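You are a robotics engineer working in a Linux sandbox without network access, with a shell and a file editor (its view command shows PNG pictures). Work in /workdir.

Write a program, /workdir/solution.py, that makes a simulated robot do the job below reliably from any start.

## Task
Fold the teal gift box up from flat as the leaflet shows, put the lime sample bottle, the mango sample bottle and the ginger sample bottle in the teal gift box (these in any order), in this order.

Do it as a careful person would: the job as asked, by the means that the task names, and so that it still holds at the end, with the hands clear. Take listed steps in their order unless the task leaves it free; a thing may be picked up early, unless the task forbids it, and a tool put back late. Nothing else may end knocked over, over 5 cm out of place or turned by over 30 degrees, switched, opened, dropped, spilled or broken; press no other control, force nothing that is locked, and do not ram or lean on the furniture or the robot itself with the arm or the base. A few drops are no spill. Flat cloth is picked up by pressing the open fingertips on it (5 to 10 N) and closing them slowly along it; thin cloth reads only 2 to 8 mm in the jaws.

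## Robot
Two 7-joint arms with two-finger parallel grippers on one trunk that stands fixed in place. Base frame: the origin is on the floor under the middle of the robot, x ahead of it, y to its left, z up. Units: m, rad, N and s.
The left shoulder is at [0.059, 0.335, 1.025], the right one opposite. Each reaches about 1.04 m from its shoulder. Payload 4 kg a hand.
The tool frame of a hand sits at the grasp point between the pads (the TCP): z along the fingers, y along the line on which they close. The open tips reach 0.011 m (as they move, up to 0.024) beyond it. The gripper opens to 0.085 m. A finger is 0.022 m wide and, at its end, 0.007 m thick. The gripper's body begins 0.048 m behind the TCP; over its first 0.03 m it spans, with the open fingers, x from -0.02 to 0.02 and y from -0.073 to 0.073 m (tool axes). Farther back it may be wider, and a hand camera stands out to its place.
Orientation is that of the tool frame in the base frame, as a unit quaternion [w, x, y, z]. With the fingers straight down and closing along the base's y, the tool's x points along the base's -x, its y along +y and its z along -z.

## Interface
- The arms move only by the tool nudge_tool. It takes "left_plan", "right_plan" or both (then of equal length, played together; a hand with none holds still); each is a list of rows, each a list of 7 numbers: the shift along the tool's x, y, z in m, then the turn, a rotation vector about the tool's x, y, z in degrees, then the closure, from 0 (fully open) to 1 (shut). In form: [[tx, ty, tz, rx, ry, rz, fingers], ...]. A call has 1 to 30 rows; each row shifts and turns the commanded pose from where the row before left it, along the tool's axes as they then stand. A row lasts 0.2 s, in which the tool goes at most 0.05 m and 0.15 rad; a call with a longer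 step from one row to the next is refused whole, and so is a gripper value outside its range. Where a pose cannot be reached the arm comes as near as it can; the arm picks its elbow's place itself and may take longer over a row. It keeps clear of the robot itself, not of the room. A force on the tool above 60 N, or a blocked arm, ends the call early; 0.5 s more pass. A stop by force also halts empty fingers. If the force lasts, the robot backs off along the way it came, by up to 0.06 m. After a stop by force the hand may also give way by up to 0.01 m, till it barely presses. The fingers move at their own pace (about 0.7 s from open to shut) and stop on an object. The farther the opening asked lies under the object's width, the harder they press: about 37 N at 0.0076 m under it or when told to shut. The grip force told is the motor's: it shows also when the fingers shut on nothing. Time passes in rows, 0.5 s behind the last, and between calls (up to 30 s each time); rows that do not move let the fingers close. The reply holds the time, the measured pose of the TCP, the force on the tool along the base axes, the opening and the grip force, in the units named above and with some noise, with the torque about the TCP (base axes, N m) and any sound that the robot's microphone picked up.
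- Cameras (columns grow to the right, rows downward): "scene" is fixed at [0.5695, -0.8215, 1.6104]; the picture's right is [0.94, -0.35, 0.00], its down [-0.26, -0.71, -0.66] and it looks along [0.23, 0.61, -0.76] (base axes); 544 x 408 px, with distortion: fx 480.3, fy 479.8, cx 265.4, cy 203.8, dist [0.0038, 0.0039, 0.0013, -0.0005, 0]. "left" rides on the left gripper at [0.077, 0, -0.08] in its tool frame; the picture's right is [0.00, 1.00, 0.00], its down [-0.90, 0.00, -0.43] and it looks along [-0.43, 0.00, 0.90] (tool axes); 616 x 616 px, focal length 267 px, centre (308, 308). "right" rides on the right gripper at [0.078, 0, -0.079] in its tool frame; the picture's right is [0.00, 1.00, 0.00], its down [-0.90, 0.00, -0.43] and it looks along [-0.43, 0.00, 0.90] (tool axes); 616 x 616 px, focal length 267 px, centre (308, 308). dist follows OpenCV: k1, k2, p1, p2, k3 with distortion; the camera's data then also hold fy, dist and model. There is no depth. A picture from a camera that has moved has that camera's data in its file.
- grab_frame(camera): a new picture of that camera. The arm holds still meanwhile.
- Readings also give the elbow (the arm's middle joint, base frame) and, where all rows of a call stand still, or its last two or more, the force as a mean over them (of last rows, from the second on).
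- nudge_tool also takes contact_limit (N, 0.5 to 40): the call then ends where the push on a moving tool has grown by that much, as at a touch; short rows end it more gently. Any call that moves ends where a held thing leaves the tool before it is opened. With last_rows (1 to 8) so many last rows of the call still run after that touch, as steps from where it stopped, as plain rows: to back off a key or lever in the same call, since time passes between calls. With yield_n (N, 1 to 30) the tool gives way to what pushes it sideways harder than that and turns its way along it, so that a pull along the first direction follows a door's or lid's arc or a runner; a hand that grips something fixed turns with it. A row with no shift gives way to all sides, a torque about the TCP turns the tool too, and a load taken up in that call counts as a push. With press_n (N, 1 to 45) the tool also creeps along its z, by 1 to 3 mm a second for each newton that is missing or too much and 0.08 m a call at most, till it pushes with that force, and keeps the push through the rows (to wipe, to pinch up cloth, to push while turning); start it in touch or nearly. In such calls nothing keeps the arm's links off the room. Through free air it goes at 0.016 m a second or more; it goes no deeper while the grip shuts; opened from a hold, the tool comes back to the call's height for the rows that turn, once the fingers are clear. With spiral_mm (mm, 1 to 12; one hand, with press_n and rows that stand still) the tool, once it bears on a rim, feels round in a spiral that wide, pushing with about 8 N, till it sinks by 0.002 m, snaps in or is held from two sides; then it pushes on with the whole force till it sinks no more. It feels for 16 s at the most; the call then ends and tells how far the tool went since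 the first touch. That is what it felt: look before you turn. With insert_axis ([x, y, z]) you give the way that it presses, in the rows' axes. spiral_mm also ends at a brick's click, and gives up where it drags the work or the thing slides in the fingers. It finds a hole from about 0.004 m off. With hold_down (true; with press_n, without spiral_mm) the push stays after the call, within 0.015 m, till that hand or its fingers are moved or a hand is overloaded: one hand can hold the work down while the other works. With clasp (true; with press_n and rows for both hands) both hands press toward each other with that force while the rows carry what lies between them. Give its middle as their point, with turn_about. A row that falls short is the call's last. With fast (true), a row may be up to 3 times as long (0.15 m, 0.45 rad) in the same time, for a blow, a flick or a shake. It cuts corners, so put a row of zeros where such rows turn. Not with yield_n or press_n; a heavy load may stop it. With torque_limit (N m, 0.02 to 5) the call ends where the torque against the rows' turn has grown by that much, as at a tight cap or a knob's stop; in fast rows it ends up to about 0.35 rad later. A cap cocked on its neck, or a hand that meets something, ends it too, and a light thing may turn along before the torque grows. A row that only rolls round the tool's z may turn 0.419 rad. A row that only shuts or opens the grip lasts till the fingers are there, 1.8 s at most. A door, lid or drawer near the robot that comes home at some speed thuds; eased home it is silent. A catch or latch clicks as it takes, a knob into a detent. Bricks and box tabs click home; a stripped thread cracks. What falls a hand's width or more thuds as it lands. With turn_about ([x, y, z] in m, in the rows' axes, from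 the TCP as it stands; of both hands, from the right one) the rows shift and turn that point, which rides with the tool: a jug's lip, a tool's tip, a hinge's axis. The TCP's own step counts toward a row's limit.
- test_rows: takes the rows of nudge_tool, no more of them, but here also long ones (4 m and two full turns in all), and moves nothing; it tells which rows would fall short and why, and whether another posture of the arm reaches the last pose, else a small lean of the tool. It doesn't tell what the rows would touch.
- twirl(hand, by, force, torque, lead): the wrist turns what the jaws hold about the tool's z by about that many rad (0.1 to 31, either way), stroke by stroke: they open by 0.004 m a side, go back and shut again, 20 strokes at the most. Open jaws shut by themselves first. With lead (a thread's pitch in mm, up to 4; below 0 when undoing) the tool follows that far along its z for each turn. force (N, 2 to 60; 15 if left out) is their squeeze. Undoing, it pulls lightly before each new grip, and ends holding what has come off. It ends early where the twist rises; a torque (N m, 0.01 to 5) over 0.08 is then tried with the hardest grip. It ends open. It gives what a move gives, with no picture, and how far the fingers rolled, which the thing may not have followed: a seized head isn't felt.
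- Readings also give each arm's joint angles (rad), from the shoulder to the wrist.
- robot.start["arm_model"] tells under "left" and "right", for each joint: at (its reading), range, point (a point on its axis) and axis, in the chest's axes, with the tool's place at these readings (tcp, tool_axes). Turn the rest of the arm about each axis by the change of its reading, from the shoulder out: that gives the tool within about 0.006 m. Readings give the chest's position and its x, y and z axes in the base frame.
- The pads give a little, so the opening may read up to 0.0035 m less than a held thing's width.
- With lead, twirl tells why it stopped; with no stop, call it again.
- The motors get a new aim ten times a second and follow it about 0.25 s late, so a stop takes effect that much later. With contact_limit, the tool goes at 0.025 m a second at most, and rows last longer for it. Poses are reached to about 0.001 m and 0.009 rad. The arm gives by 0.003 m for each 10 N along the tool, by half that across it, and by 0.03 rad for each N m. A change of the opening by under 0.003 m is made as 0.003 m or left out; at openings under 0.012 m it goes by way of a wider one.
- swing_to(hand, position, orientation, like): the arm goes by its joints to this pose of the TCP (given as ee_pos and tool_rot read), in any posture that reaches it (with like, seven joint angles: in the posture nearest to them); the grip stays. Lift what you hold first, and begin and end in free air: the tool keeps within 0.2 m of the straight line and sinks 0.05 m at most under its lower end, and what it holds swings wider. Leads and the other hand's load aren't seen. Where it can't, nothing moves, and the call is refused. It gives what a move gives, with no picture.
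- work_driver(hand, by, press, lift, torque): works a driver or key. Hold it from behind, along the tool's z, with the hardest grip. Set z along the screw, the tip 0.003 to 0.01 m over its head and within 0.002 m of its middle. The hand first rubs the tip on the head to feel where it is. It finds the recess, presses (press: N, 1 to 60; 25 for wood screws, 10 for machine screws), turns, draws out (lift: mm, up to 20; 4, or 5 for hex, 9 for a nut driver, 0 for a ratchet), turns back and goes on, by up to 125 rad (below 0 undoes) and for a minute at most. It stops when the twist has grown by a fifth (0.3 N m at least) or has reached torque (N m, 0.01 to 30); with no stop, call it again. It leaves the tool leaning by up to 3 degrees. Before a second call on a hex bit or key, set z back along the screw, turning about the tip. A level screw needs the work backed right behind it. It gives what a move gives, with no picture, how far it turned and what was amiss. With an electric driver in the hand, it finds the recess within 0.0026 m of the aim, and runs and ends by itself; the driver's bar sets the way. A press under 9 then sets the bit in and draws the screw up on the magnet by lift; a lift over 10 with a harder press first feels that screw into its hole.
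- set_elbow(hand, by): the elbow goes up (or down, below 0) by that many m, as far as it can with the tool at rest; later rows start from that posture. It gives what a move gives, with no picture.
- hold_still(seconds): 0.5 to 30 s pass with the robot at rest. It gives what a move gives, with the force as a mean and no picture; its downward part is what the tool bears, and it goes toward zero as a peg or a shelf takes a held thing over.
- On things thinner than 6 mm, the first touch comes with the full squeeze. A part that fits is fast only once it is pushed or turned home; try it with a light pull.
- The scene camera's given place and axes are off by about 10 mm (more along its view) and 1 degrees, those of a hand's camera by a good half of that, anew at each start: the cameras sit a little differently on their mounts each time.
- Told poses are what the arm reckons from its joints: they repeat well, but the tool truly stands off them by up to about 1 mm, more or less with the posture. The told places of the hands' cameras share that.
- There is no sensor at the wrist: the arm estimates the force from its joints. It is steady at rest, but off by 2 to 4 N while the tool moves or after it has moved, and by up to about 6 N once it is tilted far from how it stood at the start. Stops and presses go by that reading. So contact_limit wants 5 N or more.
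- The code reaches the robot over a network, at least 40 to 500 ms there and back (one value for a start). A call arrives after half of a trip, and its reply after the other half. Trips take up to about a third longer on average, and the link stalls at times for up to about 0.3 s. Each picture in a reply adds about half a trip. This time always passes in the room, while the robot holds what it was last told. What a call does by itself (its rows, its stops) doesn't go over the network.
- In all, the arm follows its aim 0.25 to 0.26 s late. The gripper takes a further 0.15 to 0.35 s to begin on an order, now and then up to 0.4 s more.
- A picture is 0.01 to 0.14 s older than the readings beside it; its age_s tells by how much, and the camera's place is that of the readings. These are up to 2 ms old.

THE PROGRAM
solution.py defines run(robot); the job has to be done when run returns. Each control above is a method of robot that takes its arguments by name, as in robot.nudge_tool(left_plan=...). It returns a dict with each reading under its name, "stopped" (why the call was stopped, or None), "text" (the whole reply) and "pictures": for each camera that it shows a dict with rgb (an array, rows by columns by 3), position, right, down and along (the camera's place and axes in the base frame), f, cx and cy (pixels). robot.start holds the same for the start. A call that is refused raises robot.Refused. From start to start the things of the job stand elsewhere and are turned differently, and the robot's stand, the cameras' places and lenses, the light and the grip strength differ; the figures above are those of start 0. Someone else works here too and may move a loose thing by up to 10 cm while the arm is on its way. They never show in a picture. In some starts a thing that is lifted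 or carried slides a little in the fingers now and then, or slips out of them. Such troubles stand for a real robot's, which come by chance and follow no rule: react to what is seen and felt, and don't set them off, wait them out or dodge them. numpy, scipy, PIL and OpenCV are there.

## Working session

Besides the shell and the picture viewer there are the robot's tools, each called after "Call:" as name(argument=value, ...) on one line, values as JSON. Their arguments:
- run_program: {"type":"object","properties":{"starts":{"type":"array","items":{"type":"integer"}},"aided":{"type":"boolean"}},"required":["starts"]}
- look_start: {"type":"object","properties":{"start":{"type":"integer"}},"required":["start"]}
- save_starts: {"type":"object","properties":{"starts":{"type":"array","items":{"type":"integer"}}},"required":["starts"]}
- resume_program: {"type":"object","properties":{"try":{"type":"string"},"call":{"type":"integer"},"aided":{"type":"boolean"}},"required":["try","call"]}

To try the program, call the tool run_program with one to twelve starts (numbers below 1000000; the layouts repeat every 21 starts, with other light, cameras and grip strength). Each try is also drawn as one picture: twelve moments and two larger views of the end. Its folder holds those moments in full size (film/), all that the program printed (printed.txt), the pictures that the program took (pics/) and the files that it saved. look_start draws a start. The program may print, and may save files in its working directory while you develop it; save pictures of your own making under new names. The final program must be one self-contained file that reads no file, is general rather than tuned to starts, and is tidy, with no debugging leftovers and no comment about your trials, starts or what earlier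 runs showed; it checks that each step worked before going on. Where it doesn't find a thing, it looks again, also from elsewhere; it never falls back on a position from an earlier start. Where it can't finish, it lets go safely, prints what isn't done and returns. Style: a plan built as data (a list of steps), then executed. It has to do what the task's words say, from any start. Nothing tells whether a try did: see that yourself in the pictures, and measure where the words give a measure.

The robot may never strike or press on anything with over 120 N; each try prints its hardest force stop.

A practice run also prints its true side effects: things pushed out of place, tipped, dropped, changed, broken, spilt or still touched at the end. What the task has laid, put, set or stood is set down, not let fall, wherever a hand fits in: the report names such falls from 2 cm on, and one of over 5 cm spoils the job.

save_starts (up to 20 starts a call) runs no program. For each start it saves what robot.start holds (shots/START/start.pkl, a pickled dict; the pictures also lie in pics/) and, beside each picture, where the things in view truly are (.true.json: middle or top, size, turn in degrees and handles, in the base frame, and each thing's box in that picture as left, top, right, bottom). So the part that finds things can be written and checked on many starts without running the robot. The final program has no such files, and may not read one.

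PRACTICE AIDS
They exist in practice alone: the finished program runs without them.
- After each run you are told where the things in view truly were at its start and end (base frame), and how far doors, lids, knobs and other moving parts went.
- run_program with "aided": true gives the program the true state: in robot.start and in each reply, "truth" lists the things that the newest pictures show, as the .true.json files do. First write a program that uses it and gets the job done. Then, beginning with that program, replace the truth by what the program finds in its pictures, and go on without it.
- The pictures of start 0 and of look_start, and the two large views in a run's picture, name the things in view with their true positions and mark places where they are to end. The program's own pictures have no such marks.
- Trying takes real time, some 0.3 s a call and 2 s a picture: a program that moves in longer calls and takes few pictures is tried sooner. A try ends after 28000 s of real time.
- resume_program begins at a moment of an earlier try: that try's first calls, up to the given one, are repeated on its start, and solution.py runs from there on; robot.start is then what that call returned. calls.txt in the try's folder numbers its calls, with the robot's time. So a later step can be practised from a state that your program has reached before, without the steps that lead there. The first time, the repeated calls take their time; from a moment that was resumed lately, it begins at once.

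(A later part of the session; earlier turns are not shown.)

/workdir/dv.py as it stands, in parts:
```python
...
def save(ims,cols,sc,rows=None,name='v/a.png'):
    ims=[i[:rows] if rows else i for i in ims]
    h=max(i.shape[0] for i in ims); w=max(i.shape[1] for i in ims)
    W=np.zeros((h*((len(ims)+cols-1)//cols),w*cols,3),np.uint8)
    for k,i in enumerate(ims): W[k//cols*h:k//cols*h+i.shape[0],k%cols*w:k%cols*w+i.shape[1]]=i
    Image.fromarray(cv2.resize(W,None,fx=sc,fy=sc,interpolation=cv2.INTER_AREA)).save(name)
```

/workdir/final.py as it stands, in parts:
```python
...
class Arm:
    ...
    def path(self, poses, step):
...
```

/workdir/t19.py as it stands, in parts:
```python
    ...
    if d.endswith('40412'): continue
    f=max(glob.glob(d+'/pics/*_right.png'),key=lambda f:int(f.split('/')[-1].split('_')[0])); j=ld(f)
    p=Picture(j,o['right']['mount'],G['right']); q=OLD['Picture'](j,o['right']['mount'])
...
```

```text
put the first bottle in the box: the mango bottle did not reach its place (stopped in row 11 (left hand): the held thing left the tool; the commanded pose is now the measured one)
put the third bottle in the box: it found no way there; nothing moved
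The box is folded and holds the three bottles.

start 2003: the program ran to its end; ended at 693 s after 284 calls; force stops 0; side effects: none; picture: runs/042_start2003/film.png
truly, at the start (base frame, m): teal gift box middle [0.679, -0.114, 0.723], turned -89.0 degrees; lime sample bottle middle [0.649, 0.139, 0.768], turned 148.0 degrees; teal gift box inside top [0.683, -0.114, 0.725], turned -89.0 degrees; mango sample bottle middle [0.846, 0.19, 0.768], turned -154.0 degrees; ginger sample bottle middle [0.831, -0.114, 0.768], turned 77.0 degrees; teal gift box left front ear middle [0.594, 0.022, 0.723], turned to 0.0 degrees (shut 90.0, open 0.0); teal gift box left inner wall middle [0.677, 0.077, 0.723], turned to 0.0 degrees (shut 90.0, open 0.0); teal gift box right front ear middle [0.596, -0.252, 0.723], turned to 0.0 degrees (shut 90.0, open 0.0); teal gift box left wall top middle [0.678, 0.051, 0.723], turned to 0.0 degrees (shut 90.0, open 0.0); teal gift box left outer wall middle [0.678, 0.023, 0.723], turned to 0.0 degrees (shut 90.0, open 0.0); teal gift box front wall middle [0.594, -0.115, 0.723], turned to 0.0 degrees (shut 90.0, open 0.0); teal gift box right outer wall middle [0.681, -0.252, 0.723], turned to 0.0 degrees (shut 90.0, open 0.0); teal gift box right wall top middle [0.681, -0.279, 0.723], turned to 0.0 degrees (shut 90.0, open 0.0); teal gift box right inner wall middle [0.681, -0.306, 0.723], turned to 0.0 degrees (shut 90.0, open 0.0); teal gift box left back ear middle [0.762, 0.023, 0.723], turned to 0.0 degrees (shut 90.0, open 0.0); teal gift box right back ear middle [0.765, -0.25, 0.723], turned to 0.0 degrees (shut 90.0, open 0.0)
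truly, at the end (base frame, m): teal gift box middle [0.667, -0.208, 0.723], turned -89.0 degrees; lime sample bottle middle [0.69, -0.208, 0.771], turned 166.0 degrees; teal gift box inside top [0.671, -0.208, 0.725], turned -89.0 degrees; mango sample bottle middle [0.643, -0.156, 0.771], turned -145.0 degrees; ginger sample bottle middle [0.643, -0.261, 0.771], turned 58.0 degrees; teal gift box front wall middle [0.605, -0.209, 0.748], turned to 89.7 degrees (shut 90.0, open 0.0); teal gift box right wall top middle [0.668, -0.319, 0.771], turned to 92.2 degrees (shut 90.0, open 0.0); teal gift box right inner wall middle [0.668, -0.315, 0.748], turned to 86.9 degrees (shut 90.0, open 0.0); teal gift box right outer wall middle [0.668, -0.322, 0.748], turned to 89.4 degrees (shut 90.0, open 0.0); teal gift box left wall top middle [0.665, -0.098, 0.771], turned to 92.4 degrees (shut 90.0, open 0.0); teal gift box back wall middle [0.728, -0.208, 0.748], turned to 89.6 degrees (shut 90.0, open 0.0); teal gift box left inner wall middle [0.665, -0.102, 0.748], turned to 86.7 degrees (shut 90.0, open 0.0); teal gift box left outer wall middle [0.665, -0.095, 0.748], turned to 89.4 degrees (shut 90.0, open 0.0)
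truly, parts that move: teal gift box left front ear turns from 90 (shut) to 0 (open) degrees: 0 at the start, -62.5 to 170.6 on the way, 89.5 at the end; teal gift box left inner wall turns from 90 (shut) to 0 (open) degrees: 0 at the start, 0 to 108.4 on the way, 86.7 at the end; teal gift box right front ear turns from 90 (shut) to 0 (open) degrees: 0 at the start, -62.5 to 167.7 on the way, 89.5 at the end; teal gift box left wall top turns from 90 (shut) to 0 (open) degrees: 0 at the start, 0 to 98 on the way, 92.4 at the end; teal gift box left outer wall turns from 90 (shut) to 0 (open) degrees: 0 at the start, 0 to 90.6 on the way, 89.4 at the end; teal gift box front wall turns from 90 (shut) to 0 (open) degrees: 0 at the start, 0 to 157.1 on the way, 89.7 at the end; teal gift box right outer wall turns from 90 (shut) to 0 (open) degrees: 0 at the start, 0 to 90.9 on the way, 89.4 at the end; teal gift box right wall top turns from 90 (shut) to 0 (open) degrees: 0 at the start, 0 to 94.6 on the way, 92.2 at the end
The box is folded and holds the three bottles.

start 2004: the program ran to its end; ended at 648 s after 274 calls; force stops 0; side effects: none; picture: runs/042_start2004/film.png
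truly, at the start (base frame, m): teal gift box middle [0.675, -0.115, 0.723], turned -90.0 degrees; lime sample bottle middle [0.812, 0.28, 0.768], turned 12.0 degrees; teal gift box inside top [0.679, -0.115, 0.725], turned -90.0 degrees; mango sample bottle middle [0.742, 0.258, 0.768], turned 84.0 degrees; ginger sample bottle middle [0.816, -0.371, 0.768], turned -14.0 degrees; teal gift box right front ear middle [0.591, -0.252, 0.723], turned to 0.0 degrees (shut 90.0, open 0.0); teal gift box front wall middle [0.589, -0.115, 0.723], turned to 0.0 degrees (shut 90.0, open 0.0); teal gift box right wall top middle [0.675, -0.28, 0.723], turned to 0.0 degrees (shut 90.0, open 0.0); teal gift box right outer wall middle [0.675, -0.253, 0.723], turned to 0.0 degrees (shut 90.0, open 0.0); teal gift box right inner wall middle [0.675, -0.307, 0.723], turned to 0.0 degrees (shut 90.0, open 0.0); teal gift box left front ear middle [0.591, 0.022, 0.723], turned to 0.0 degrees (shut 90.0, open 0.0); teal gift box left inner wall middle [0.675, 0.076, 0.723], turned to 0.0 degrees (shut 90.0, open 0.0); teal gift box left wall top middle [0.675, 0.05, 0.723], turned to 0.0 degrees (shut 90.0, open 0.0); teal gift box left outer wall middle [0.675, 0.022, 0.723], turned to 0.0 degrees (shut 90.0, open 0.0); teal gift box right back ear middle [0.759, -0.252, 0.723], turned to 0.0 degrees (shut 90.0, open 0.0); bamboo board middle [0.73, -0.115, 0.722], turned -90.0 degrees
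truly, at the end (base frame, m): teal gift box middle [0.66, -0.115, 0.723], turned -90.0 degrees; lime sample bottle middle [0.637, -0.062, 0.771], turned 11.0 degrees; mango sample bottle middle [0.685, -0.115, 0.771], turned 85.0 degrees; ginger sample bottle middle [0.638, -0.168, 0.771], turned -5.0 degrees; teal gift box right wall top middle [0.661, -0.225, 0.771], turned to 92.2 degrees (shut 90.0, open 0.0); teal gift box right outer wall middle [0.661, -0.228, 0.748], turned to 89.4 degrees (shut 90.0, open 0.0); teal gift box right inner wall middle [0.661, -0.221, 0.748], turned to 87.0 degrees (shut 90.0, open 0.0); teal gift box front wall middle [0.599, -0.115, 0.748], turned to 89.7 degrees (shut 90.0, open 0.0); teal gift box back wall middle [0.722, -0.114, 0.748], turned to 89.7 degrees (shut 90.0, open 0.0); teal gift box left wall top middle [0.66, -0.005, 0.771], turned to 92.4 degrees (shut 90.0, open 0.0)
truly, parts that move: teal gift box right front ear turns from 90 (shut) to 0 (open) degrees: 0 at the start, -76.6 to 166.8 on the way, 89.5 at the end; teal gift box front wall turns from 90 (shut) to 0 (open) degrees: 0 at the start, 0 to 160.6 on the way, 89.7 at the end; teal gift box right wall top turns from 90 (shut) to 0 (open) degrees: 0 at the start, 0 to 97.7 on the way, 92.2 at the end; teal gift box right outer wall turns from 90 (shut) to 0 (open) degrees: 0 at the start, 0 to 90.6 on the way, 89.4 at the end; teal gift box right inner wall turns from 90 (shut) to 0 (open) degrees: 0 at the start, 0 to 109 on the way, 87 at the end; teal gift box left front ear turns from 90 (shut) to 0 (open) degrees: 0 at the start, -76.6 to 172 on the way, 89.5 at the end; teal gift box left inner wall turns from 90 (shut) to 0 (open) degrees: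 0 at the start, 0 to 109.5 on the way, 86.8 at the end; teal gift box left wall top turns from 90 (shut) to 0 (open) degrees: 0 at the start, 0 to 98.1 on the way, 92.4 at the end
The box is folded and holds the three bottles.

start 2005: the program ran to its end; ended at 630 s after 264 calls; force stops 0; side effects: none; picture: runs/042_start2005/film.png
truly, at the start (base frame, m): teal gift box middle [0.675, -0.106, 0.723], turned -90.0 degrees; lime sample bottle middle [0.656, 0.191, 0.768], turned 148.0 degrees; teal gift box inside top [0.679, -0.106, 0.725], turned -90.0 degrees; mango sample bottle middle [0.856, 0.162, 0.768], turned 174.0 degrees; ginger sample bottle middle [0.815, -0.307, 0.768], turned -176.0 degrees; teal gift box right front ear middle [0.591, -0.243, 0.723], turned to 0.0 degrees (shut 90.0, open 0.0); teal gift box front wall middle [0.589, -0.106, 0.723], turned to 0.0 degrees (shut 90.0, open 0.0); teal gift box right outer wall middle [0.675, -0.243, 0.723], turned to 0.0 degrees (shut 90.0, open 0.0); teal gift box right wall top middle [0.675, -0.271, 0.723], turned to 0.0 degrees (shut 90.0, open 0.0); teal gift box right inner wall middle [0.676, -0.298, 0.723], turned to 0.0 degrees (shut 90.0, open 0.0); teal gift box right back ear middle [0.76, -0.242, 0.723], turned to 0.0 degrees (shut 90.0, open 0.0); teal gift box left front ear middle [0.59, 0.03, 0.723], turned to 0.0 degrees (shut 90.0, open 0.0); bamboo board middle [0.73, -0.106, 0.722], turned -90.0 degrees; teal gift box back wall middle [0.76, -0.106, 0.723], turned to 0.0 degrees (shut 90.0, open 0.0); teal gift box left inner wall middle [0.674, 0.086, 0.723], turned to 0.0 degrees (shut 90.0, open 0.0); teal gift box left outer wall middle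 [0.674, 0.032, 0.723], turned to 0.0 degrees (shut 90.0, open 0.0)
truly, at the end (base frame, m): teal gift box middle [0.661, -0.105, 0.723], turned -90.0 degrees; lime sample bottle middle [0.639, -0.054, 0.771], turned 157.0 degrees; teal gift box inside top [0.665, -0.105, 0.725], turned -90.0 degrees; mango sample bottle middle [0.686, -0.106, 0.771], turned -179.0 degrees; ginger sample bottle middle [0.639, -0.159, 0.771], turned 178.0 degrees; teal gift box right wall top middle [0.661, -0.216, 0.771], turned to 92.2 degrees (shut 90.0, open 0.0); teal gift box right outer wall middle [0.661, -0.219, 0.748], turned to 89.4 degrees (shut 90.0, open 0.0); teal gift box front wall middle [0.599, -0.106, 0.748], turned to 89.8 degrees (shut 90.0, open 0.0); teal gift box back wall middle [0.722, -0.105, 0.748], turned to 89.6 degrees (shut 90.0, open 0.0); teal gift box left wall top middle [0.66, 0.005, 0.771], turned to 92.3 degrees (shut 90.0, open 0.0)
truly, parts that move: teal gift box right front ear turns from 90 (shut) to 0 (open) degrees: 0 at the start, -76.5 to 167.2 on the way, 89.5 at the end; teal gift box front wall turns from 90 (shut) to 0 (open) degrees: 0 at the start, 0 to 160.6 on the way, 89.8 at the end; teal gift box right outer wall turns from 90 (shut) to 0 (open) degrees: 0 at the start, 0 to 90.6 on the way, 89.4 at the end; teal gift box right wall top turns from 90 (shut) to 0 (open) degrees: 0 at the start, 0 to 96 on the way, 92.2 at the end; teal gift box right inner wall turns from 90 (shut) to 0 (open) degrees: 0 at the start, 0 to 108.8 on the way, 87 at the end; teal gift box right back ear turns from 90 (shut) to 0 (open) degrees: 0 at the start, -76.7 to 172 on the way, 89.5 at the end; teal gift box left front ear turns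 from 90 (shut) to 0 (open) degrees: 0 at the start, -76.5 to 172 on the way, 89.5 at the end; teal gift box back wall turns from 90 (shut) to 0 (open) degrees: 0 at the start, 0 to 160.6 on the way, 89.6 at the end
The box is folded and holds the three bottles.

start 2006: the program ran to its end; ended at 694 s after 278 calls; force stops 0; side effects: none; picture: runs/042_start2006/film.png
truly, at the start (base frame, m): teal gift box middle [0.675, -0.065, 0.723], turned -90.0 degrees; lime sample bottle middle [0.709, 0.19, 0.768], turned -65.0 degrees; teal gift box inside top [0.679, -0.065, 0.725], turned -90.0 degrees; mango sample bottle middle [0.872, 0.054, 0.768], turned 174.0 degrees; ginger sample bottle middle [0.856, -0.286, 0.768], turned 15.0 degrees; teal gift box right front ear middle [0.591, -0.202, 0.723], turned to 0.0 degrees (shut 90.0, open 0.0); teal gift box left front ear middle [0.591, 0.072, 0.723], turned to 0.0 degrees (shut 90.0, open 0.0); teal gift box left inner wall middle [0.675, 0.126, 0.723], turned to 0.0 degrees (shut 90.0, open 0.0); teal gift box left wall top middle [0.675, 0.1, 0.723], turned to 0.0 degrees (shut 90.0, open 0.0); teal gift box left outer wall middle [0.675, 0.072, 0.723], turned to 0.0 degrees (shut 90.0, open 0.0); teal gift box right wall top middle [0.675, -0.23, 0.723], turned to 0.0 degrees (shut 90.0, open 0.0); teal gift box right outer wall middle [0.675, -0.203, 0.723], turned to 0.0 degrees (shut 90.0, open 0.0); teal gift box front wall middle [0.589, -0.065, 0.723], turned to 0.0 degrees (shut 90.0, open 0.0); teal gift box right inner wall middle [0.675, -0.257, 0.723], turned to 0.0 degrees (shut 90.0, open 0.0); teal gift box left back ear middle [0.759, 0.072, 0.723], turned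 to 0.0 degrees (shut 90.0, open 0.0); teal gift box right back ear middle [0.759, -0.202, 0.723], turned to 0.0 degrees (shut 90.0, open 0.0)
truly, at the end (base frame, m): teal gift box middle [0.661, -0.069, 0.723], turned -89.0 degrees; lime sample bottle middle [0.637, -0.017, 0.771], turned -54.0 degrees; mango sample bottle middle [0.689, -0.069, 0.771], turned -166.0 degrees; ginger sample bottle middle [0.64, -0.123, 0.771], turned 12.0 degrees; teal gift box right wall top middle [0.662, -0.18, 0.771], turned to 92.2 degrees (shut 90.0, open 0.0); teal gift box right outer wall middle [0.662, -0.183, 0.748], turned to 89.4 degrees (shut 90.0, open 0.0); teal gift box front wall middle [0.599, -0.07, 0.748], turned to 89.7 degrees (shut 90.0, open 0.0); teal gift box left wall top middle [0.66, 0.041, 0.771], turned to 92.3 degrees (shut 90.0, open 0.0); teal gift box left outer wall middle [0.66, 0.044, 0.748], turned to 89.4 degrees (shut 90.0, open 0.0); teal gift box left inner wall middle [0.66, 0.037, 0.748], turned to 86.8 degrees (shut 90.0, open 0.0)
truly, parts that move: teal gift box right front ear turns from 90 (shut) to 0 (open) degrees: 0 at the start, -77.2 to 167.5 on the way, 89.5 at the end; teal gift box left front ear turns from 90 (shut) to 0 (open) degrees: 0 at the start, -77.2 to 172 on the way, 89.5 at the end; teal gift box left inner wall turns from 90 (shut) to 0 (open) degrees: 0 at the start, 0 to 109.3 on the way, 86.8 at the end; teal gift box left wall top turns from 90 (shut) to 0 (open) degrees: 0 at the start, 0 to 98.2 on the way, 92.3 at the end; teal gift box left outer wall turns from 90 (shut) to 0 (open) degrees: 0 at the start, 0 to 90.6 on the way, 89.4 at the end; teal gift box right wall top turns from 90 (shut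) to 0 (open) degrees: 0 at the start, 0 to 97.5 on the way, 92.2 at the end; teal gift box right outer wall turns from 90 (shut) to 0 (open) degrees: 0 at the start, 0 to 90.6 on the way, 89.4 at the end; teal gift box front wall turns from 90 (shut) to 0 (open) degrees: 0 at the start, 0 to 160.7 on the way, 89.7 at the end
The box is folded and holds the three bottles.

start 2007: the program ran to its end; ended at 626 s after 264 calls; force stops 0; side effects: none; picture: runs/042_start2007/film.png
truly, at the start (base frame, m): teal gift box middle [0.673, -0.1, 0.723], turned -90.0 degrees; lime sample bottle middle [0.878, 0.012, 0.768], turned 122.0 degrees; teal gift box inside top [0.677, -0.1, 0.725], turned -90.0 degrees; mango sample bottle middle [0.861, 0.13, 0.768], turned -177.0 degrees; ginger sample bottle middle [0.781, -0.354, 0.768], turned 154.0 degrees; teal gift box left front ear middle [0.59, 0.038, 0.723], turned to 0.0 degrees (shut 90.0, open 0.0); teal gift box left inner wall middle [0.675, 0.092, 0.723], turned to 0.0 degrees (shut 90.0, open 0.0); teal gift box left wall top middle [0.675, 0.065, 0.723], turned to 0.0 degrees (shut 90.0, open 0.0); teal gift box left outer wall middle [0.674, 0.038, 0.723], turned to 0.0 degrees (shut 90.0, open 0.0); teal gift box right front ear middle [0.588, -0.236, 0.723], turned to 0.0 degrees (shut 90.0, open 0.0); teal gift box front wall middle [0.588, -0.099, 0.723], turned to 0.0 degrees (shut 90.0, open 0.0); teal gift box left back ear middle [0.759, 0.036, 0.723], turned to 0.0 degrees (shut 90.0, open 0.0); teal gift box right inner wall middle [0.672, -0.292, 0.723], turned to 0.0 degrees (shut 90.0, open 0.0); teal gift box right wall top middle [0.672, -0.265, 0.723],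 turned to 0.0 degrees (shut 90.0, open 0.0); teal gift box right outer wall middle [0.672, -0.237, 0.723], turned to 0.0 degrees (shut 90.0, open 0.0); bamboo board middle [0.728, -0.1, 0.722], turned -90.0 degrees
truly, at the end (base frame, m): teal gift box middle [0.66, -0.099, 0.723], turned -90.0 degrees; lime sample bottle middle [0.687, -0.1, 0.771], turned 139.0 degrees; mango sample bottle middle [0.64, -0.047, 0.771], turned -167.0 degrees; ginger sample bottle middle [0.638, -0.152, 0.771], turned 153.0 degrees; teal gift box right wall top middle [0.66, -0.21, 0.771], turned to 92.2 degrees (shut 90.0, open 0.0); teal gift box right outer wall middle [0.66, -0.213, 0.748], turned to 89.4 degrees (shut 90.0, open 0.0); teal gift box right inner wall middle [0.66, -0.206, 0.748], turned to 86.9 degrees (shut 90.0, open 0.0); teal gift box front wall middle [0.598, -0.099, 0.748], turned to 89.8 degrees (shut 90.0, open 0.0); teal gift box back wall middle [0.722, -0.1, 0.748], turned to 89.7 degrees (shut 90.0, open 0.0); teal gift box left wall top middle [0.66, 0.011, 0.771], turned to 92.3 degrees (shut 90.0, open 0.0); teal gift box left outer wall middle [0.66, 0.014, 0.748], turned to 89.4 degrees (shut 90.0, open 0.0)
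truly, parts that move: teal gift box left front ear turns from 90 (shut) to 0 (open) degrees: 0 at the start, -77.3 to 170.6 on the way, 89.5 at the end; teal gift box left inner wall turns from 90 (shut) to 0 (open) degrees: 0 at the start, 0 to 109.1 on the way, 86.8 at the end; teal gift box left wall top turns from 90 (shut) to 0 (open) degrees: 0 at the start, 0 to 98.2 on the way, 92.3 at the end; teal gift box left outer wall turns from 90 (shut) to 0 (open) degrees: 0 at the start, 0 to 90.6 on the way, 89.4 at the end; teal gift box right front ear turns from 90 (shut) to 0 (open) degrees: 0 at the start, -77.3 to 168.7 on the way, 89.5 at the end; teal gift box front wall turns from 90 (shut) to 0 (open) degrees: 0 at the start, 0 to 160.7 on the way, 89.8 at the end; teal gift box left back ear turns from 90 (shut) to 0 (open) degrees: 0 at the start, -77.7 to 169.6 on the way, 89.5 at the end; teal gift box right inner wall turns from 90 (shut) to 0 (open) degrees: 0 at the start, 0 to 109.7 on the way, 86.9 at the end
The box is folded and holds the three bottles.

start 2008: the program ran to its end; ended at 701 s after 302 calls; force stops 1, the hardest at 60 N; side effects: none; picture: runs/042_start2008/film.png
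truly, at the start (base frame, m): teal gift box middle [0.678, -0.122, 0.723], turned -90.0 degrees; lime sample bottle middle [0.731, 0.123, 0.768], turned -89.0 degrees; teal gift box inside top [0.682, -0.122, 0.725], turned -90.0 degrees; mango sample bottle middle [0.721, 0.268, 0.768], turned -150.0 degrees; ginger sample bottle middle [0.852, -0.251, 0.768], turned 80.0 degrees; teal gift box right front ear middle [0.595, -0.259, 0.723], turned to 0.0 degrees (shut 90.0, open 0.0); teal gift box front wall middle [0.593, -0.123, 0.723], turned to 0.0 degrees (shut 90.0, open 0.0); teal gift box right outer wall middle [0.68, -0.259, 0.723], turned to 0.0 degrees (shut 90.0, open 0.0); teal gift box right wall top middle [0.68, -0.287, 0.723], turned to 0.0 degrees (shut 90.0, open 0.0); teal gift box right inner wall middle [0.68, -0.314, 0.723], turned to 0.0 degrees (shut 90.0, open 0.0); teal gift box right back ear middle [0.764, -0.258, 0.723], turned to 0.0 degrees (shut 90.0, open 0.0); teal gift box left front ear middle [0.593, 0.014, 0.723], turned to 0.0 degrees (shut 90.0, open 0.0); bamboo board middle [0.733, -0.121, 0.722], turned -90.0 degrees; teal gift box back wall middle [0.764, -0.121, 0.723], turned to 0.0 degrees (shut 90.0, open 0.0)
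truly, at the end (base frame, m): teal gift box middle [0.665, -0.121, 0.723], turned -90.0 degrees; lime sample bottle middle [0.688, -0.12, 0.771], turned -77.0 degrees; mango sample bottle middle [0.641, -0.068, 0.771], turned -150.0 degrees; ginger sample bottle middle [0.643, -0.174, 0.771], turned 80.0 degrees; teal gift box right wall top middle [0.665, -0.232, 0.771], turned to 92.2 degrees (shut 90.0, open 0.0); teal gift box right outer wall middle [0.666, -0.235, 0.748], turned to 89.4 degrees (shut 90.0, open 0.0); teal gift box front wall middle [0.604, -0.122, 0.748], turned to 89.9 degrees (shut 90.0, open 0.0); teal gift box back wall middle [0.727, -0.121, 0.748], turned to 89.7 degrees (shut 90.0, open 0.0); teal gift box left wall top middle [0.665, -0.011, 0.771], turned to 92.3 degrees (shut 90.0, open 0.0); teal gift box left inner wall middle [0.665, -0.015, 0.748], turned to 86.9 degrees (shut 90.0, open 0.0)
truly, parts that move: teal gift box right front ear turns from 90 (shut) to 0 (open) degrees: 0 at the start, -77.1 to 168.9 on the way, 89.5 at the end; teal gift box front wall turns from 90 (shut) to 0 (open) degrees: 0 at the start, 0 to 160.7 on the way, 89.9 at the end; teal gift box right outer wall turns from 90 (shut) to 0 (open) degrees: 0 at the start, 0 to 90.6 on the way, 89.4 at the end; teal gift box right wall top turns from 90 (shut) to 0 (open) degrees: 0 at the start, 0 to 93.7 on the way, 92.2 at the end; teal gift box right inner wall turns from 90 (shut) to 0 (open) degrees: 0 at the start, 0 to 108.5 on the way, 87 at the end; teal gift box right back ear turns from 90 (shut) to 0 (open) degrees: 0 at the start, -78.2 to 172 on the way, 89.5 at the end; teal gift box left front ear turns from 90 (shut) to 0 (open) degrees: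 0 at the start, -77.1 to 172 on the way, 89.5 at the end; teal gift box back wall turns from 90 (shut) to 0 (open) degrees: 0 at the start, 0 to 160.9 on the way, 89.7 at the end
fold up the second long wall: the left arm was stopped: stopped in row 19 (right hand): the force on the tool passed its limit at 60 N (the readings are from after the stop); the commanded pose is now the measured one
The box is folded and holds the three bottles.

start 2009: the program ran to its end; ended at 794 s after 342 calls; force stops 0; side effects: none; picture: runs/042_start2009/film.png
truly, at the start (base frame, m): teal gift box middle [0.675, -0.165, 0.723], turned -90.0 degrees; lime sample bottle middle [0.738, 0.211, 0.768], turned -76.0 degrees; teal gift box inside top [0.679, -0.165, 0.725], turned -90.0 degrees; mango sample bottle middle [0.736, 0.122, 0.768], turned -81.0 degrees; ginger sample bottle middle [0.779, -0.41, 0.768], turned -58.0 degrees; teal gift box right front ear middle [0.591, -0.302, 0.723], turned to 0.0 degrees (shut 90.0, open 0.0); teal gift box front wall middle [0.589, -0.165, 0.723], turned to 0.0 degrees (shut 90.0, open 0.0); teal gift box right outer wall middle [0.675, -0.303, 0.723], turned to 0.0 degrees (shut 90.0, open 0.0); teal gift box right wall top middle [0.675, -0.33, 0.723], turned to 0.0 degrees (shut 90.0, open 0.0); teal gift box right inner wall middle [0.675, -0.357, 0.723], turned to 0.0 degrees (shut 90.0, open 0.0); teal gift box left front ear middle [0.591, -0.028, 0.723], turned to 0.0 degrees (shut 90.0, open 0.0); bamboo board middle [0.73, -0.165, 0.722], turned -90.0 degrees; teal gift box right back ear middle [0.759, -0.302, 0.723], turned to 0.0 degrees (shut 90.0, open 0.0); teal gift box left outer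 wall middle [0.675, -0.028, 0.723], turned to 0.0 degrees (shut 90.0, open 0.0); teal gift box back wall middle [0.761, -0.165, 0.723], turned to 0.0 degrees (shut 90.0, open 0.0); teal gift box left wall top middle [0.675, 0.0, 0.723], turned to 0.0 degrees (shut 90.0, open 0.0)
truly, at the end (base frame, m): teal gift box middle [0.66, -0.16, 0.723], turned -90.0 degrees; lime sample bottle middle [0.638, -0.107, 0.771], turned -63.0 degrees; teal gift box inside top [0.664, -0.16, 0.725], turned -90.0 degrees; mango sample bottle middle [0.685, -0.16, 0.771], turned -109.0 degrees; ginger sample bottle middle [0.638, -0.213, 0.771], turned -50.0 degrees; teal gift box right wall top middle [0.66, -0.27, 0.771], turned to 92.1 degrees (shut 90.0, open 0.0); teal gift box front wall middle [0.599, -0.16, 0.748], turned to 89.8 degrees (shut 90.0, open 0.0); teal gift box right outer wall middle [0.66, -0.273, 0.748], turned to 89.4 degrees (shut 90.0, open 0.0); teal gift box right inner wall middle [0.66, -0.266, 0.748], turned to 87.1 degrees (shut 90.0, open 0.0); teal gift box back wall middle [0.722, -0.16, 0.748], turned to 89.8 degrees (shut 90.0, open 0.0); teal gift box left wall top middle [0.66, -0.05, 0.771], turned to 92.4 degrees (shut 90.0, open 0.0); teal gift box left inner wall middle [0.66, -0.053, 0.748], turned to 86.7 degrees (shut 90.0, open 0.0); teal gift box left outer wall middle [0.66, -0.046, 0.748], turned to 89.4 degrees (shut 90.0, open 0.0); bamboo board middle [0.732, -0.165, 0.722], turned -90.0 degrees
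truly, parts that move: teal gift box right front ear turns from 90 (shut) to 0 (open) degrees: 0 at the start, -71.4 to 166.8 on the way, 89.5 at the end; teal gift box front wall turns from 90 (shut) to 0 (open) degrees: 0 at the start, 0 to 159.4 on the way, 89.8 at the end; teal gift box right outer wall turns from 90 (shut) to 0 (open) degrees: 0 at the start, 0 to 91.2 on the way, 89.4 at the end; teal gift box right wall top turns from 90 (shut) to 0 (open) degrees: 0 at the start, 0 to 93.7 on the way, 92.1 at the end; teal gift box right inner wall turns from 90 (shut) to 0 (open) degrees: 0 at the start, 0 to 110.4 on the way, 87.1 at the end; teal gift box left front ear turns from 90 (shut) to 0 (open) degrees: 0 at the start, -71.4 to 172 on the way, 89.5 at the end; teal gift box right back ear turns from 90 (shut) to 0 (open) degrees: 0 at the start, -70.1 to 171.4 on the way, 89.5 at the end; teal gift box left outer wall turns from 90 (shut) to 0 (open) degrees: 0 at the start, 0 to 90.6 on the way, 89.4 at the end
The box is folded and holds the three bottles.

start 2010: the program ran to its end; ended at 726 s after 264 calls; force stops 0; side effects: none; picture: runs/042_start2010/film.png
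truly, at the start (base frame, m): teal gift box middle [0.675, -0.065, 0.723], turned -90.0 degrees; lime sample bottle middle [0.716, 0.297, 0.768], turned -74.0 degrees; teal gift box inside top [0.679, -0.065, 0.725], turned -90.0 degrees; mango sample bottle middle [0.791, 0.17, 0.768], turned -61.0 degrees; ginger sample bottle middle [0.781, -0.441, 0.768], turned 17.0 degrees; teal gift box right front ear middle [0.591, -0.202, 0.723], turned to 0.0 degrees (shut 90.0, open 0.0); teal gift box left front ear middle [0.591, 0.072, 0.723], turned to 0.0 degrees (shut 90.0, open 0.0); teal gift box left inner wall middle [0.675, 0.126, 0.723], turned to 0.0 degrees (shut 90.0, open 0.0); teal gift box left wall top middle [0.675, 0.1, 0.723], turned to 0.0 degrees (shut 90.0, open 0.0); teal gift box right inner wall middle [0.675, -0.257, 0.723], turned to 0.0 degrees (shut 90.0, open 0.0); teal gift box right wall top middle [0.675, -0.23, 0.723], turned to 0.0 degrees (shut 90.0, open 0.0); teal gift box left outer wall middle [0.675, 0.072, 0.723], turned to 0.0 degrees (shut 90.0, open 0.0); teal gift box right outer wall middle [0.675, -0.203, 0.723], turned to 0.0 degrees (shut 90.0, open 0.0); teal gift box front wall middle [0.589, -0.065, 0.723], turned to 0.0 degrees (shut 90.0, open 0.0); teal gift box left back ear middle [0.759, 0.072, 0.723], turned to 0.0 degrees (shut 90.0, open 0.0); teal gift box right back ear middle [0.759, -0.202, 0.723], turned to 0.0 degrees (shut 90.0, open 0.0)
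truly, at the end (base frame, m): teal gift box middle [0.66, -0.066, 0.723], turned -90.0 degrees; lime sample bottle middle [0.637, -0.012, 0.771], turned -71.0 degrees; mango sample bottle middle [0.684, -0.065, 0.771], turned -51.0 degrees; ginger sample bottle middle [0.639, -0.118, 0.771], turned 26.0 degrees; teal gift box right wall top middle [0.66, -0.176, 0.771], turned to 92.1 degrees (shut 90.0, open 0.0); teal gift box right outer wall middle [0.66, -0.179, 0.748], turned to 89.4 degrees (shut 90.0, open 0.0); teal gift box front wall middle [0.599, -0.065, 0.748], turned to 89.9 degrees (shut 90.0, open 0.0); teal gift box left wall top middle [0.661, 0.045, 0.771], turned to 92.4 degrees (shut 90.0, open 0.0); teal gift box left outer wall middle [0.661, 0.048, 0.748], turned to 89.4 degrees (shut 90.0, open 0.0); teal gift box left inner wall middle [0.661, 0.041, 0.748], turned to 86.8 degrees (shut 90.0, open 0.0)
truly, parts that move: teal gift box right front ear turns from 90 (shut) to 0 (open) degrees: 0 at the start, -76.9 to 168 on the way, 89.5 at the end; teal gift box left front ear turns from 90 (shut) to 0 (open) degrees: 0 at the start, -76.9 to 171.7 on the way, 89.5 at the end; teal gift box left inner wall turns from 90 (shut) to 0 (open) degrees: 0 at the start, 0 to 108.7 on the way, 86.8 at the end; teal gift box left wall top turns from 90 (shut) to 0 (open) degrees: 0 at the start, 0 to 98.1 on the way, 92.4 at the end; teal gift box right inner wall turns from 90 (shut) to 0 (open) degrees: 0 at the start, 0 to 108.5 on the way, 87.1 at the end; teal gift box right wall top turns from 90 (shut) to 0 (open) degrees: 0 at the start, 0 to 97.1 on the way, 92.1 at the end; teal gift box left outer wall turns from 90 (shut) to 0 (open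) degrees: 0 at the start, 0 to 90.6 on the way, 89.4 at the end; teal gift box right outer wall turns from 90 (shut) to 0 (open) degrees: 0 at the start, 0 to 90.6 on the way, 89.4 at the end
The box is folded and holds the three bottles.

start 2011: the program ran to its end; ended at 654 s after 265 calls; force stops 0; side effects: none; picture: runs/042_start2011/film.png
truly, at the start (base frame, m): teal gift box middle [0.675, -0.115, 0.723], turned -90.0 degrees; lime sample bottle middle [0.868, 0.144, 0.768], turned -76.0 degrees; teal gift box inside top [0.679, -0.115, 0.725], turned -90.0 degrees; mango sample bottle middle [0.775, 0.265, 0.768], turned -123.0 degrees; ginger sample bottle middle [0.858, -0.2, 0.768], turned 26.0 degrees; teal gift box right front ear middle [0.591, -0.252, 0.723], turned to 0.0 degrees (shut 90.0, open 0.0); teal gift box front wall middle [0.589, -0.115, 0.723], turned to 0.0 degrees (shut 90.0, open 0.0); teal gift box left inner wall middle [0.675, 0.076, 0.723], turned to 0.0 degrees (shut 90.0, open 0.0); teal gift box left wall top middle [0.675, 0.05, 0.723], turned to 0.0 degrees (shut 90.0, open 0.0); teal gift box left front ear middle [0.591, 0.022, 0.723], turned to 0.0 degrees (shut 90.0, open 0.0); teal gift box right outer wall middle [0.675, -0.253, 0.723], turned to 0.0 degrees (shut 90.0, open 0.0); teal gift box right wall top middle [0.675, -0.28, 0.723], turned to 0.0 degrees (shut 90.0, open 0.0); teal gift box left outer wall middle [0.675, 0.022, 0.723], turned to 0.0 degrees (shut 90.0, open 0.0); teal gift box right inner wall middle [0.675, -0.307, 0.723], turned to 0.0 degrees (shut 90.0, open 0.0); bamboo board middle [0.73, -0.115, 0.722], turned -90.0 degrees; teal gift box left back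 ear middle [0.759, 0.022, 0.723], turned to 0.0 degrees (shut 90.0, open 0.0)
truly, at the end (base frame, m): teal gift box middle [0.662, -0.116, 0.723], turned -90.0 degrees; lime sample bottle middle [0.686, -0.116, 0.771], turned -68.0 degrees; mango sample bottle middle [0.644, -0.063, 0.771], turned -126.0 degrees; ginger sample bottle middle [0.64, -0.168, 0.771], turned 13.0 degrees; teal gift box right wall top middle [0.661, -0.226, 0.771], turned to 92.1 degrees (shut 90.0, open 0.0); teal gift box right outer wall middle [0.661, -0.23, 0.748], turned to 89.4 degrees (shut 90.0, open 0.0); teal gift box right inner wall middle [0.661, -0.222, 0.748], turned to 87.0 degrees (shut 90.0, open 0.0); teal gift box front wall middle [0.6, -0.116, 0.748], turned to 89.8 degrees (shut 90.0, open 0.0); teal gift box back wall middle [0.723, -0.116, 0.748], turned to 89.7 degrees (shut 90.0, open 0.0); teal gift box left wall top middle [0.662, -0.006, 0.771], turned to 92.5 degrees (shut 90.0, open 0.0)
truly, parts that move: teal gift box right front ear turns from 90 (shut) to 0 (open) degrees: 0 at the start, -76.3 to 169.4 on the way, 89.5 at the end; teal gift box front wall turns from 90 (shut) to 0 (open) degrees: 0 at the start, 0 to 160.5 on the way, 89.8 at the end; teal gift box left inner wall turns from 90 (shut) to 0 (open) degrees: 0 at the start, 0 to 109.4 on the way, 86.7 at the end; teal gift box left wall top turns from 90 (shut) to 0 (open) degrees: 0 at the start, 0 to 93.8 on the way, 92.5 at the end; teal gift box left front ear turns from 90 (shut) to 0 (open) degrees: 0 at the start, -76.3 to 170.6 on the way, 89.5 at the end; teal gift box right outer wall turns from 90 (shut) to 0 (open) degrees: 0 at the start, 0 to 90.6 on the way, 89.4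 at the end; teal gift box right wall top turns from 90 (shut) to 0 (open) degrees: 0 at the start, 0 to 97.5 on the way, 92.1 at the end; teal gift box left outer wall turns from 90 (shut) to 0 (open) degrees: 0 at the start, 0 to 90.6 on the way, 89.4 at the end
The box is folded and holds the three bottles.
```

```bash
cd /workdir; ls; ls runs | tail -20; cmp solution.py v/final_c.py && echo same; cat dv.py | head -40
```

```text
__pycache__
dv.py
fake.py
final.py
kin.py
lg
lib.py
mk
mont.py
pics
r.py
runs
shots
sm
solution.py
src
start0
steps.py
t1.py
t10.py
t11.py
t12.py
t13.py
t14.py
t15.py
t16.py
t17.py
t18.py
t19.py
t2.py
t20.py
t3.py
t4.py
t5.py
t6.py
t7.py
t8.py
t9.py
truth.pkl
tt.py
v
vis.py
041_start40412
041_start420001
041_start5231
041_start555557
041_start678901
041_start77003
041_start808088
041_start999331
042_start2001
042_start2002
042_start2003
042_start2004
042_start2005
042_start2006
042_start2007
042_start2008
042_start2009
042_start2010
042_start2011
042_start40412
same
import pickle,numpy as np,cv2,time,glob,json
from PIL import Image
np.set_printoptions(precision=2,suppress=True,linewidth=200)
for f in sorted(glob.glob('/workdir/src/[a-h]_*.py')): exec(compile(open(f).read(),f,'exec'))
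def overlay(p,box,extra=()):
    im=(255*(p.data['rgb']/255.)**0.65).astype(np.uint8).copy()
    im=cv2.resize(im,None,fx=2,fy=2,interpolation=cv2.INTER_CUBIC)
    if box is not None:
        for f in box.faces(p.eye): cv2.polylines(im,[np.round((p.project(f)*2+0.5)*16).astype(np.int32)],True,(255,0,255),1,cv2.LINE_AA,4)
    for e in extra: cv2.circle(im,tuple(np.round(e*2+0.5).astype(int).tolist()),1,(255,255,0),-1)
    return im
def save(ims,cols,sc,rows=None,name='v/a.png'):
    ims=[i[:rows] if rows else i for i in ims]
    h=max(i.shape[0] for i in ims); w=max(i.shape[1] for i in ims)
    W=np.zeros((h*((len(ims)+cols-1)//cols),w*cols,3),np.uint8)
    for k,i in enumerate(ims): W[k//cols*h:k//cols*h+i.shape[0],k%cols*w:k%cols*w+i.shape[1]]=i
    Image.fromarray(cv2.resize(W,None,fx=sc,fy=sc,interpolation=cv2.INTER_AREA)).save(name)
```

```bash
cd /workdir; cat > m42.py <<'E'
import glob,os,re,sys,numpy as np,cv2
from PIL import Image
ims=[]
for d in sorted(glob.glob('runs/%s_*'%sys.argv[1])):
    fs=sorted(glob.glob(d+'/pics/*_right.png'),key=lambda f:int(os.path.basename(f).split('_')[0]))
    im=np.array(Image.open(fs[-1]).convert('RGB'))
    im=(255*(im/255.)**0.75).astype(np.uint8).copy()
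    cv2.putText(im,d.split('start')[1],(10,40),0,1.2,(255,255,0),2)
    ims.append(im)
h,w=ims[0].shape[:2]
W=np.zeros((h*3,w*4,3),np.uint8)
for k,i in enumerate(ims): W[k//4*h:k//4*h+h,k%4*w:k%4*w+w]=i
Image.fromarray(cv2.resize(W,None,fx=0.75,fy=0.75,interpolation=cv2.INTER_AREA)).save('v/a.png')
E
python m42.py 042; ls runs/042_start2001; cat runs/042_start2001/printed.txt
```

```text
calls.txt
film
film.png
pics
printed.txt
solution.py
put the second bottle in the box: the lime bottle did not reach its place (it found no footing)
The box is folded and holds the three bottles.
```

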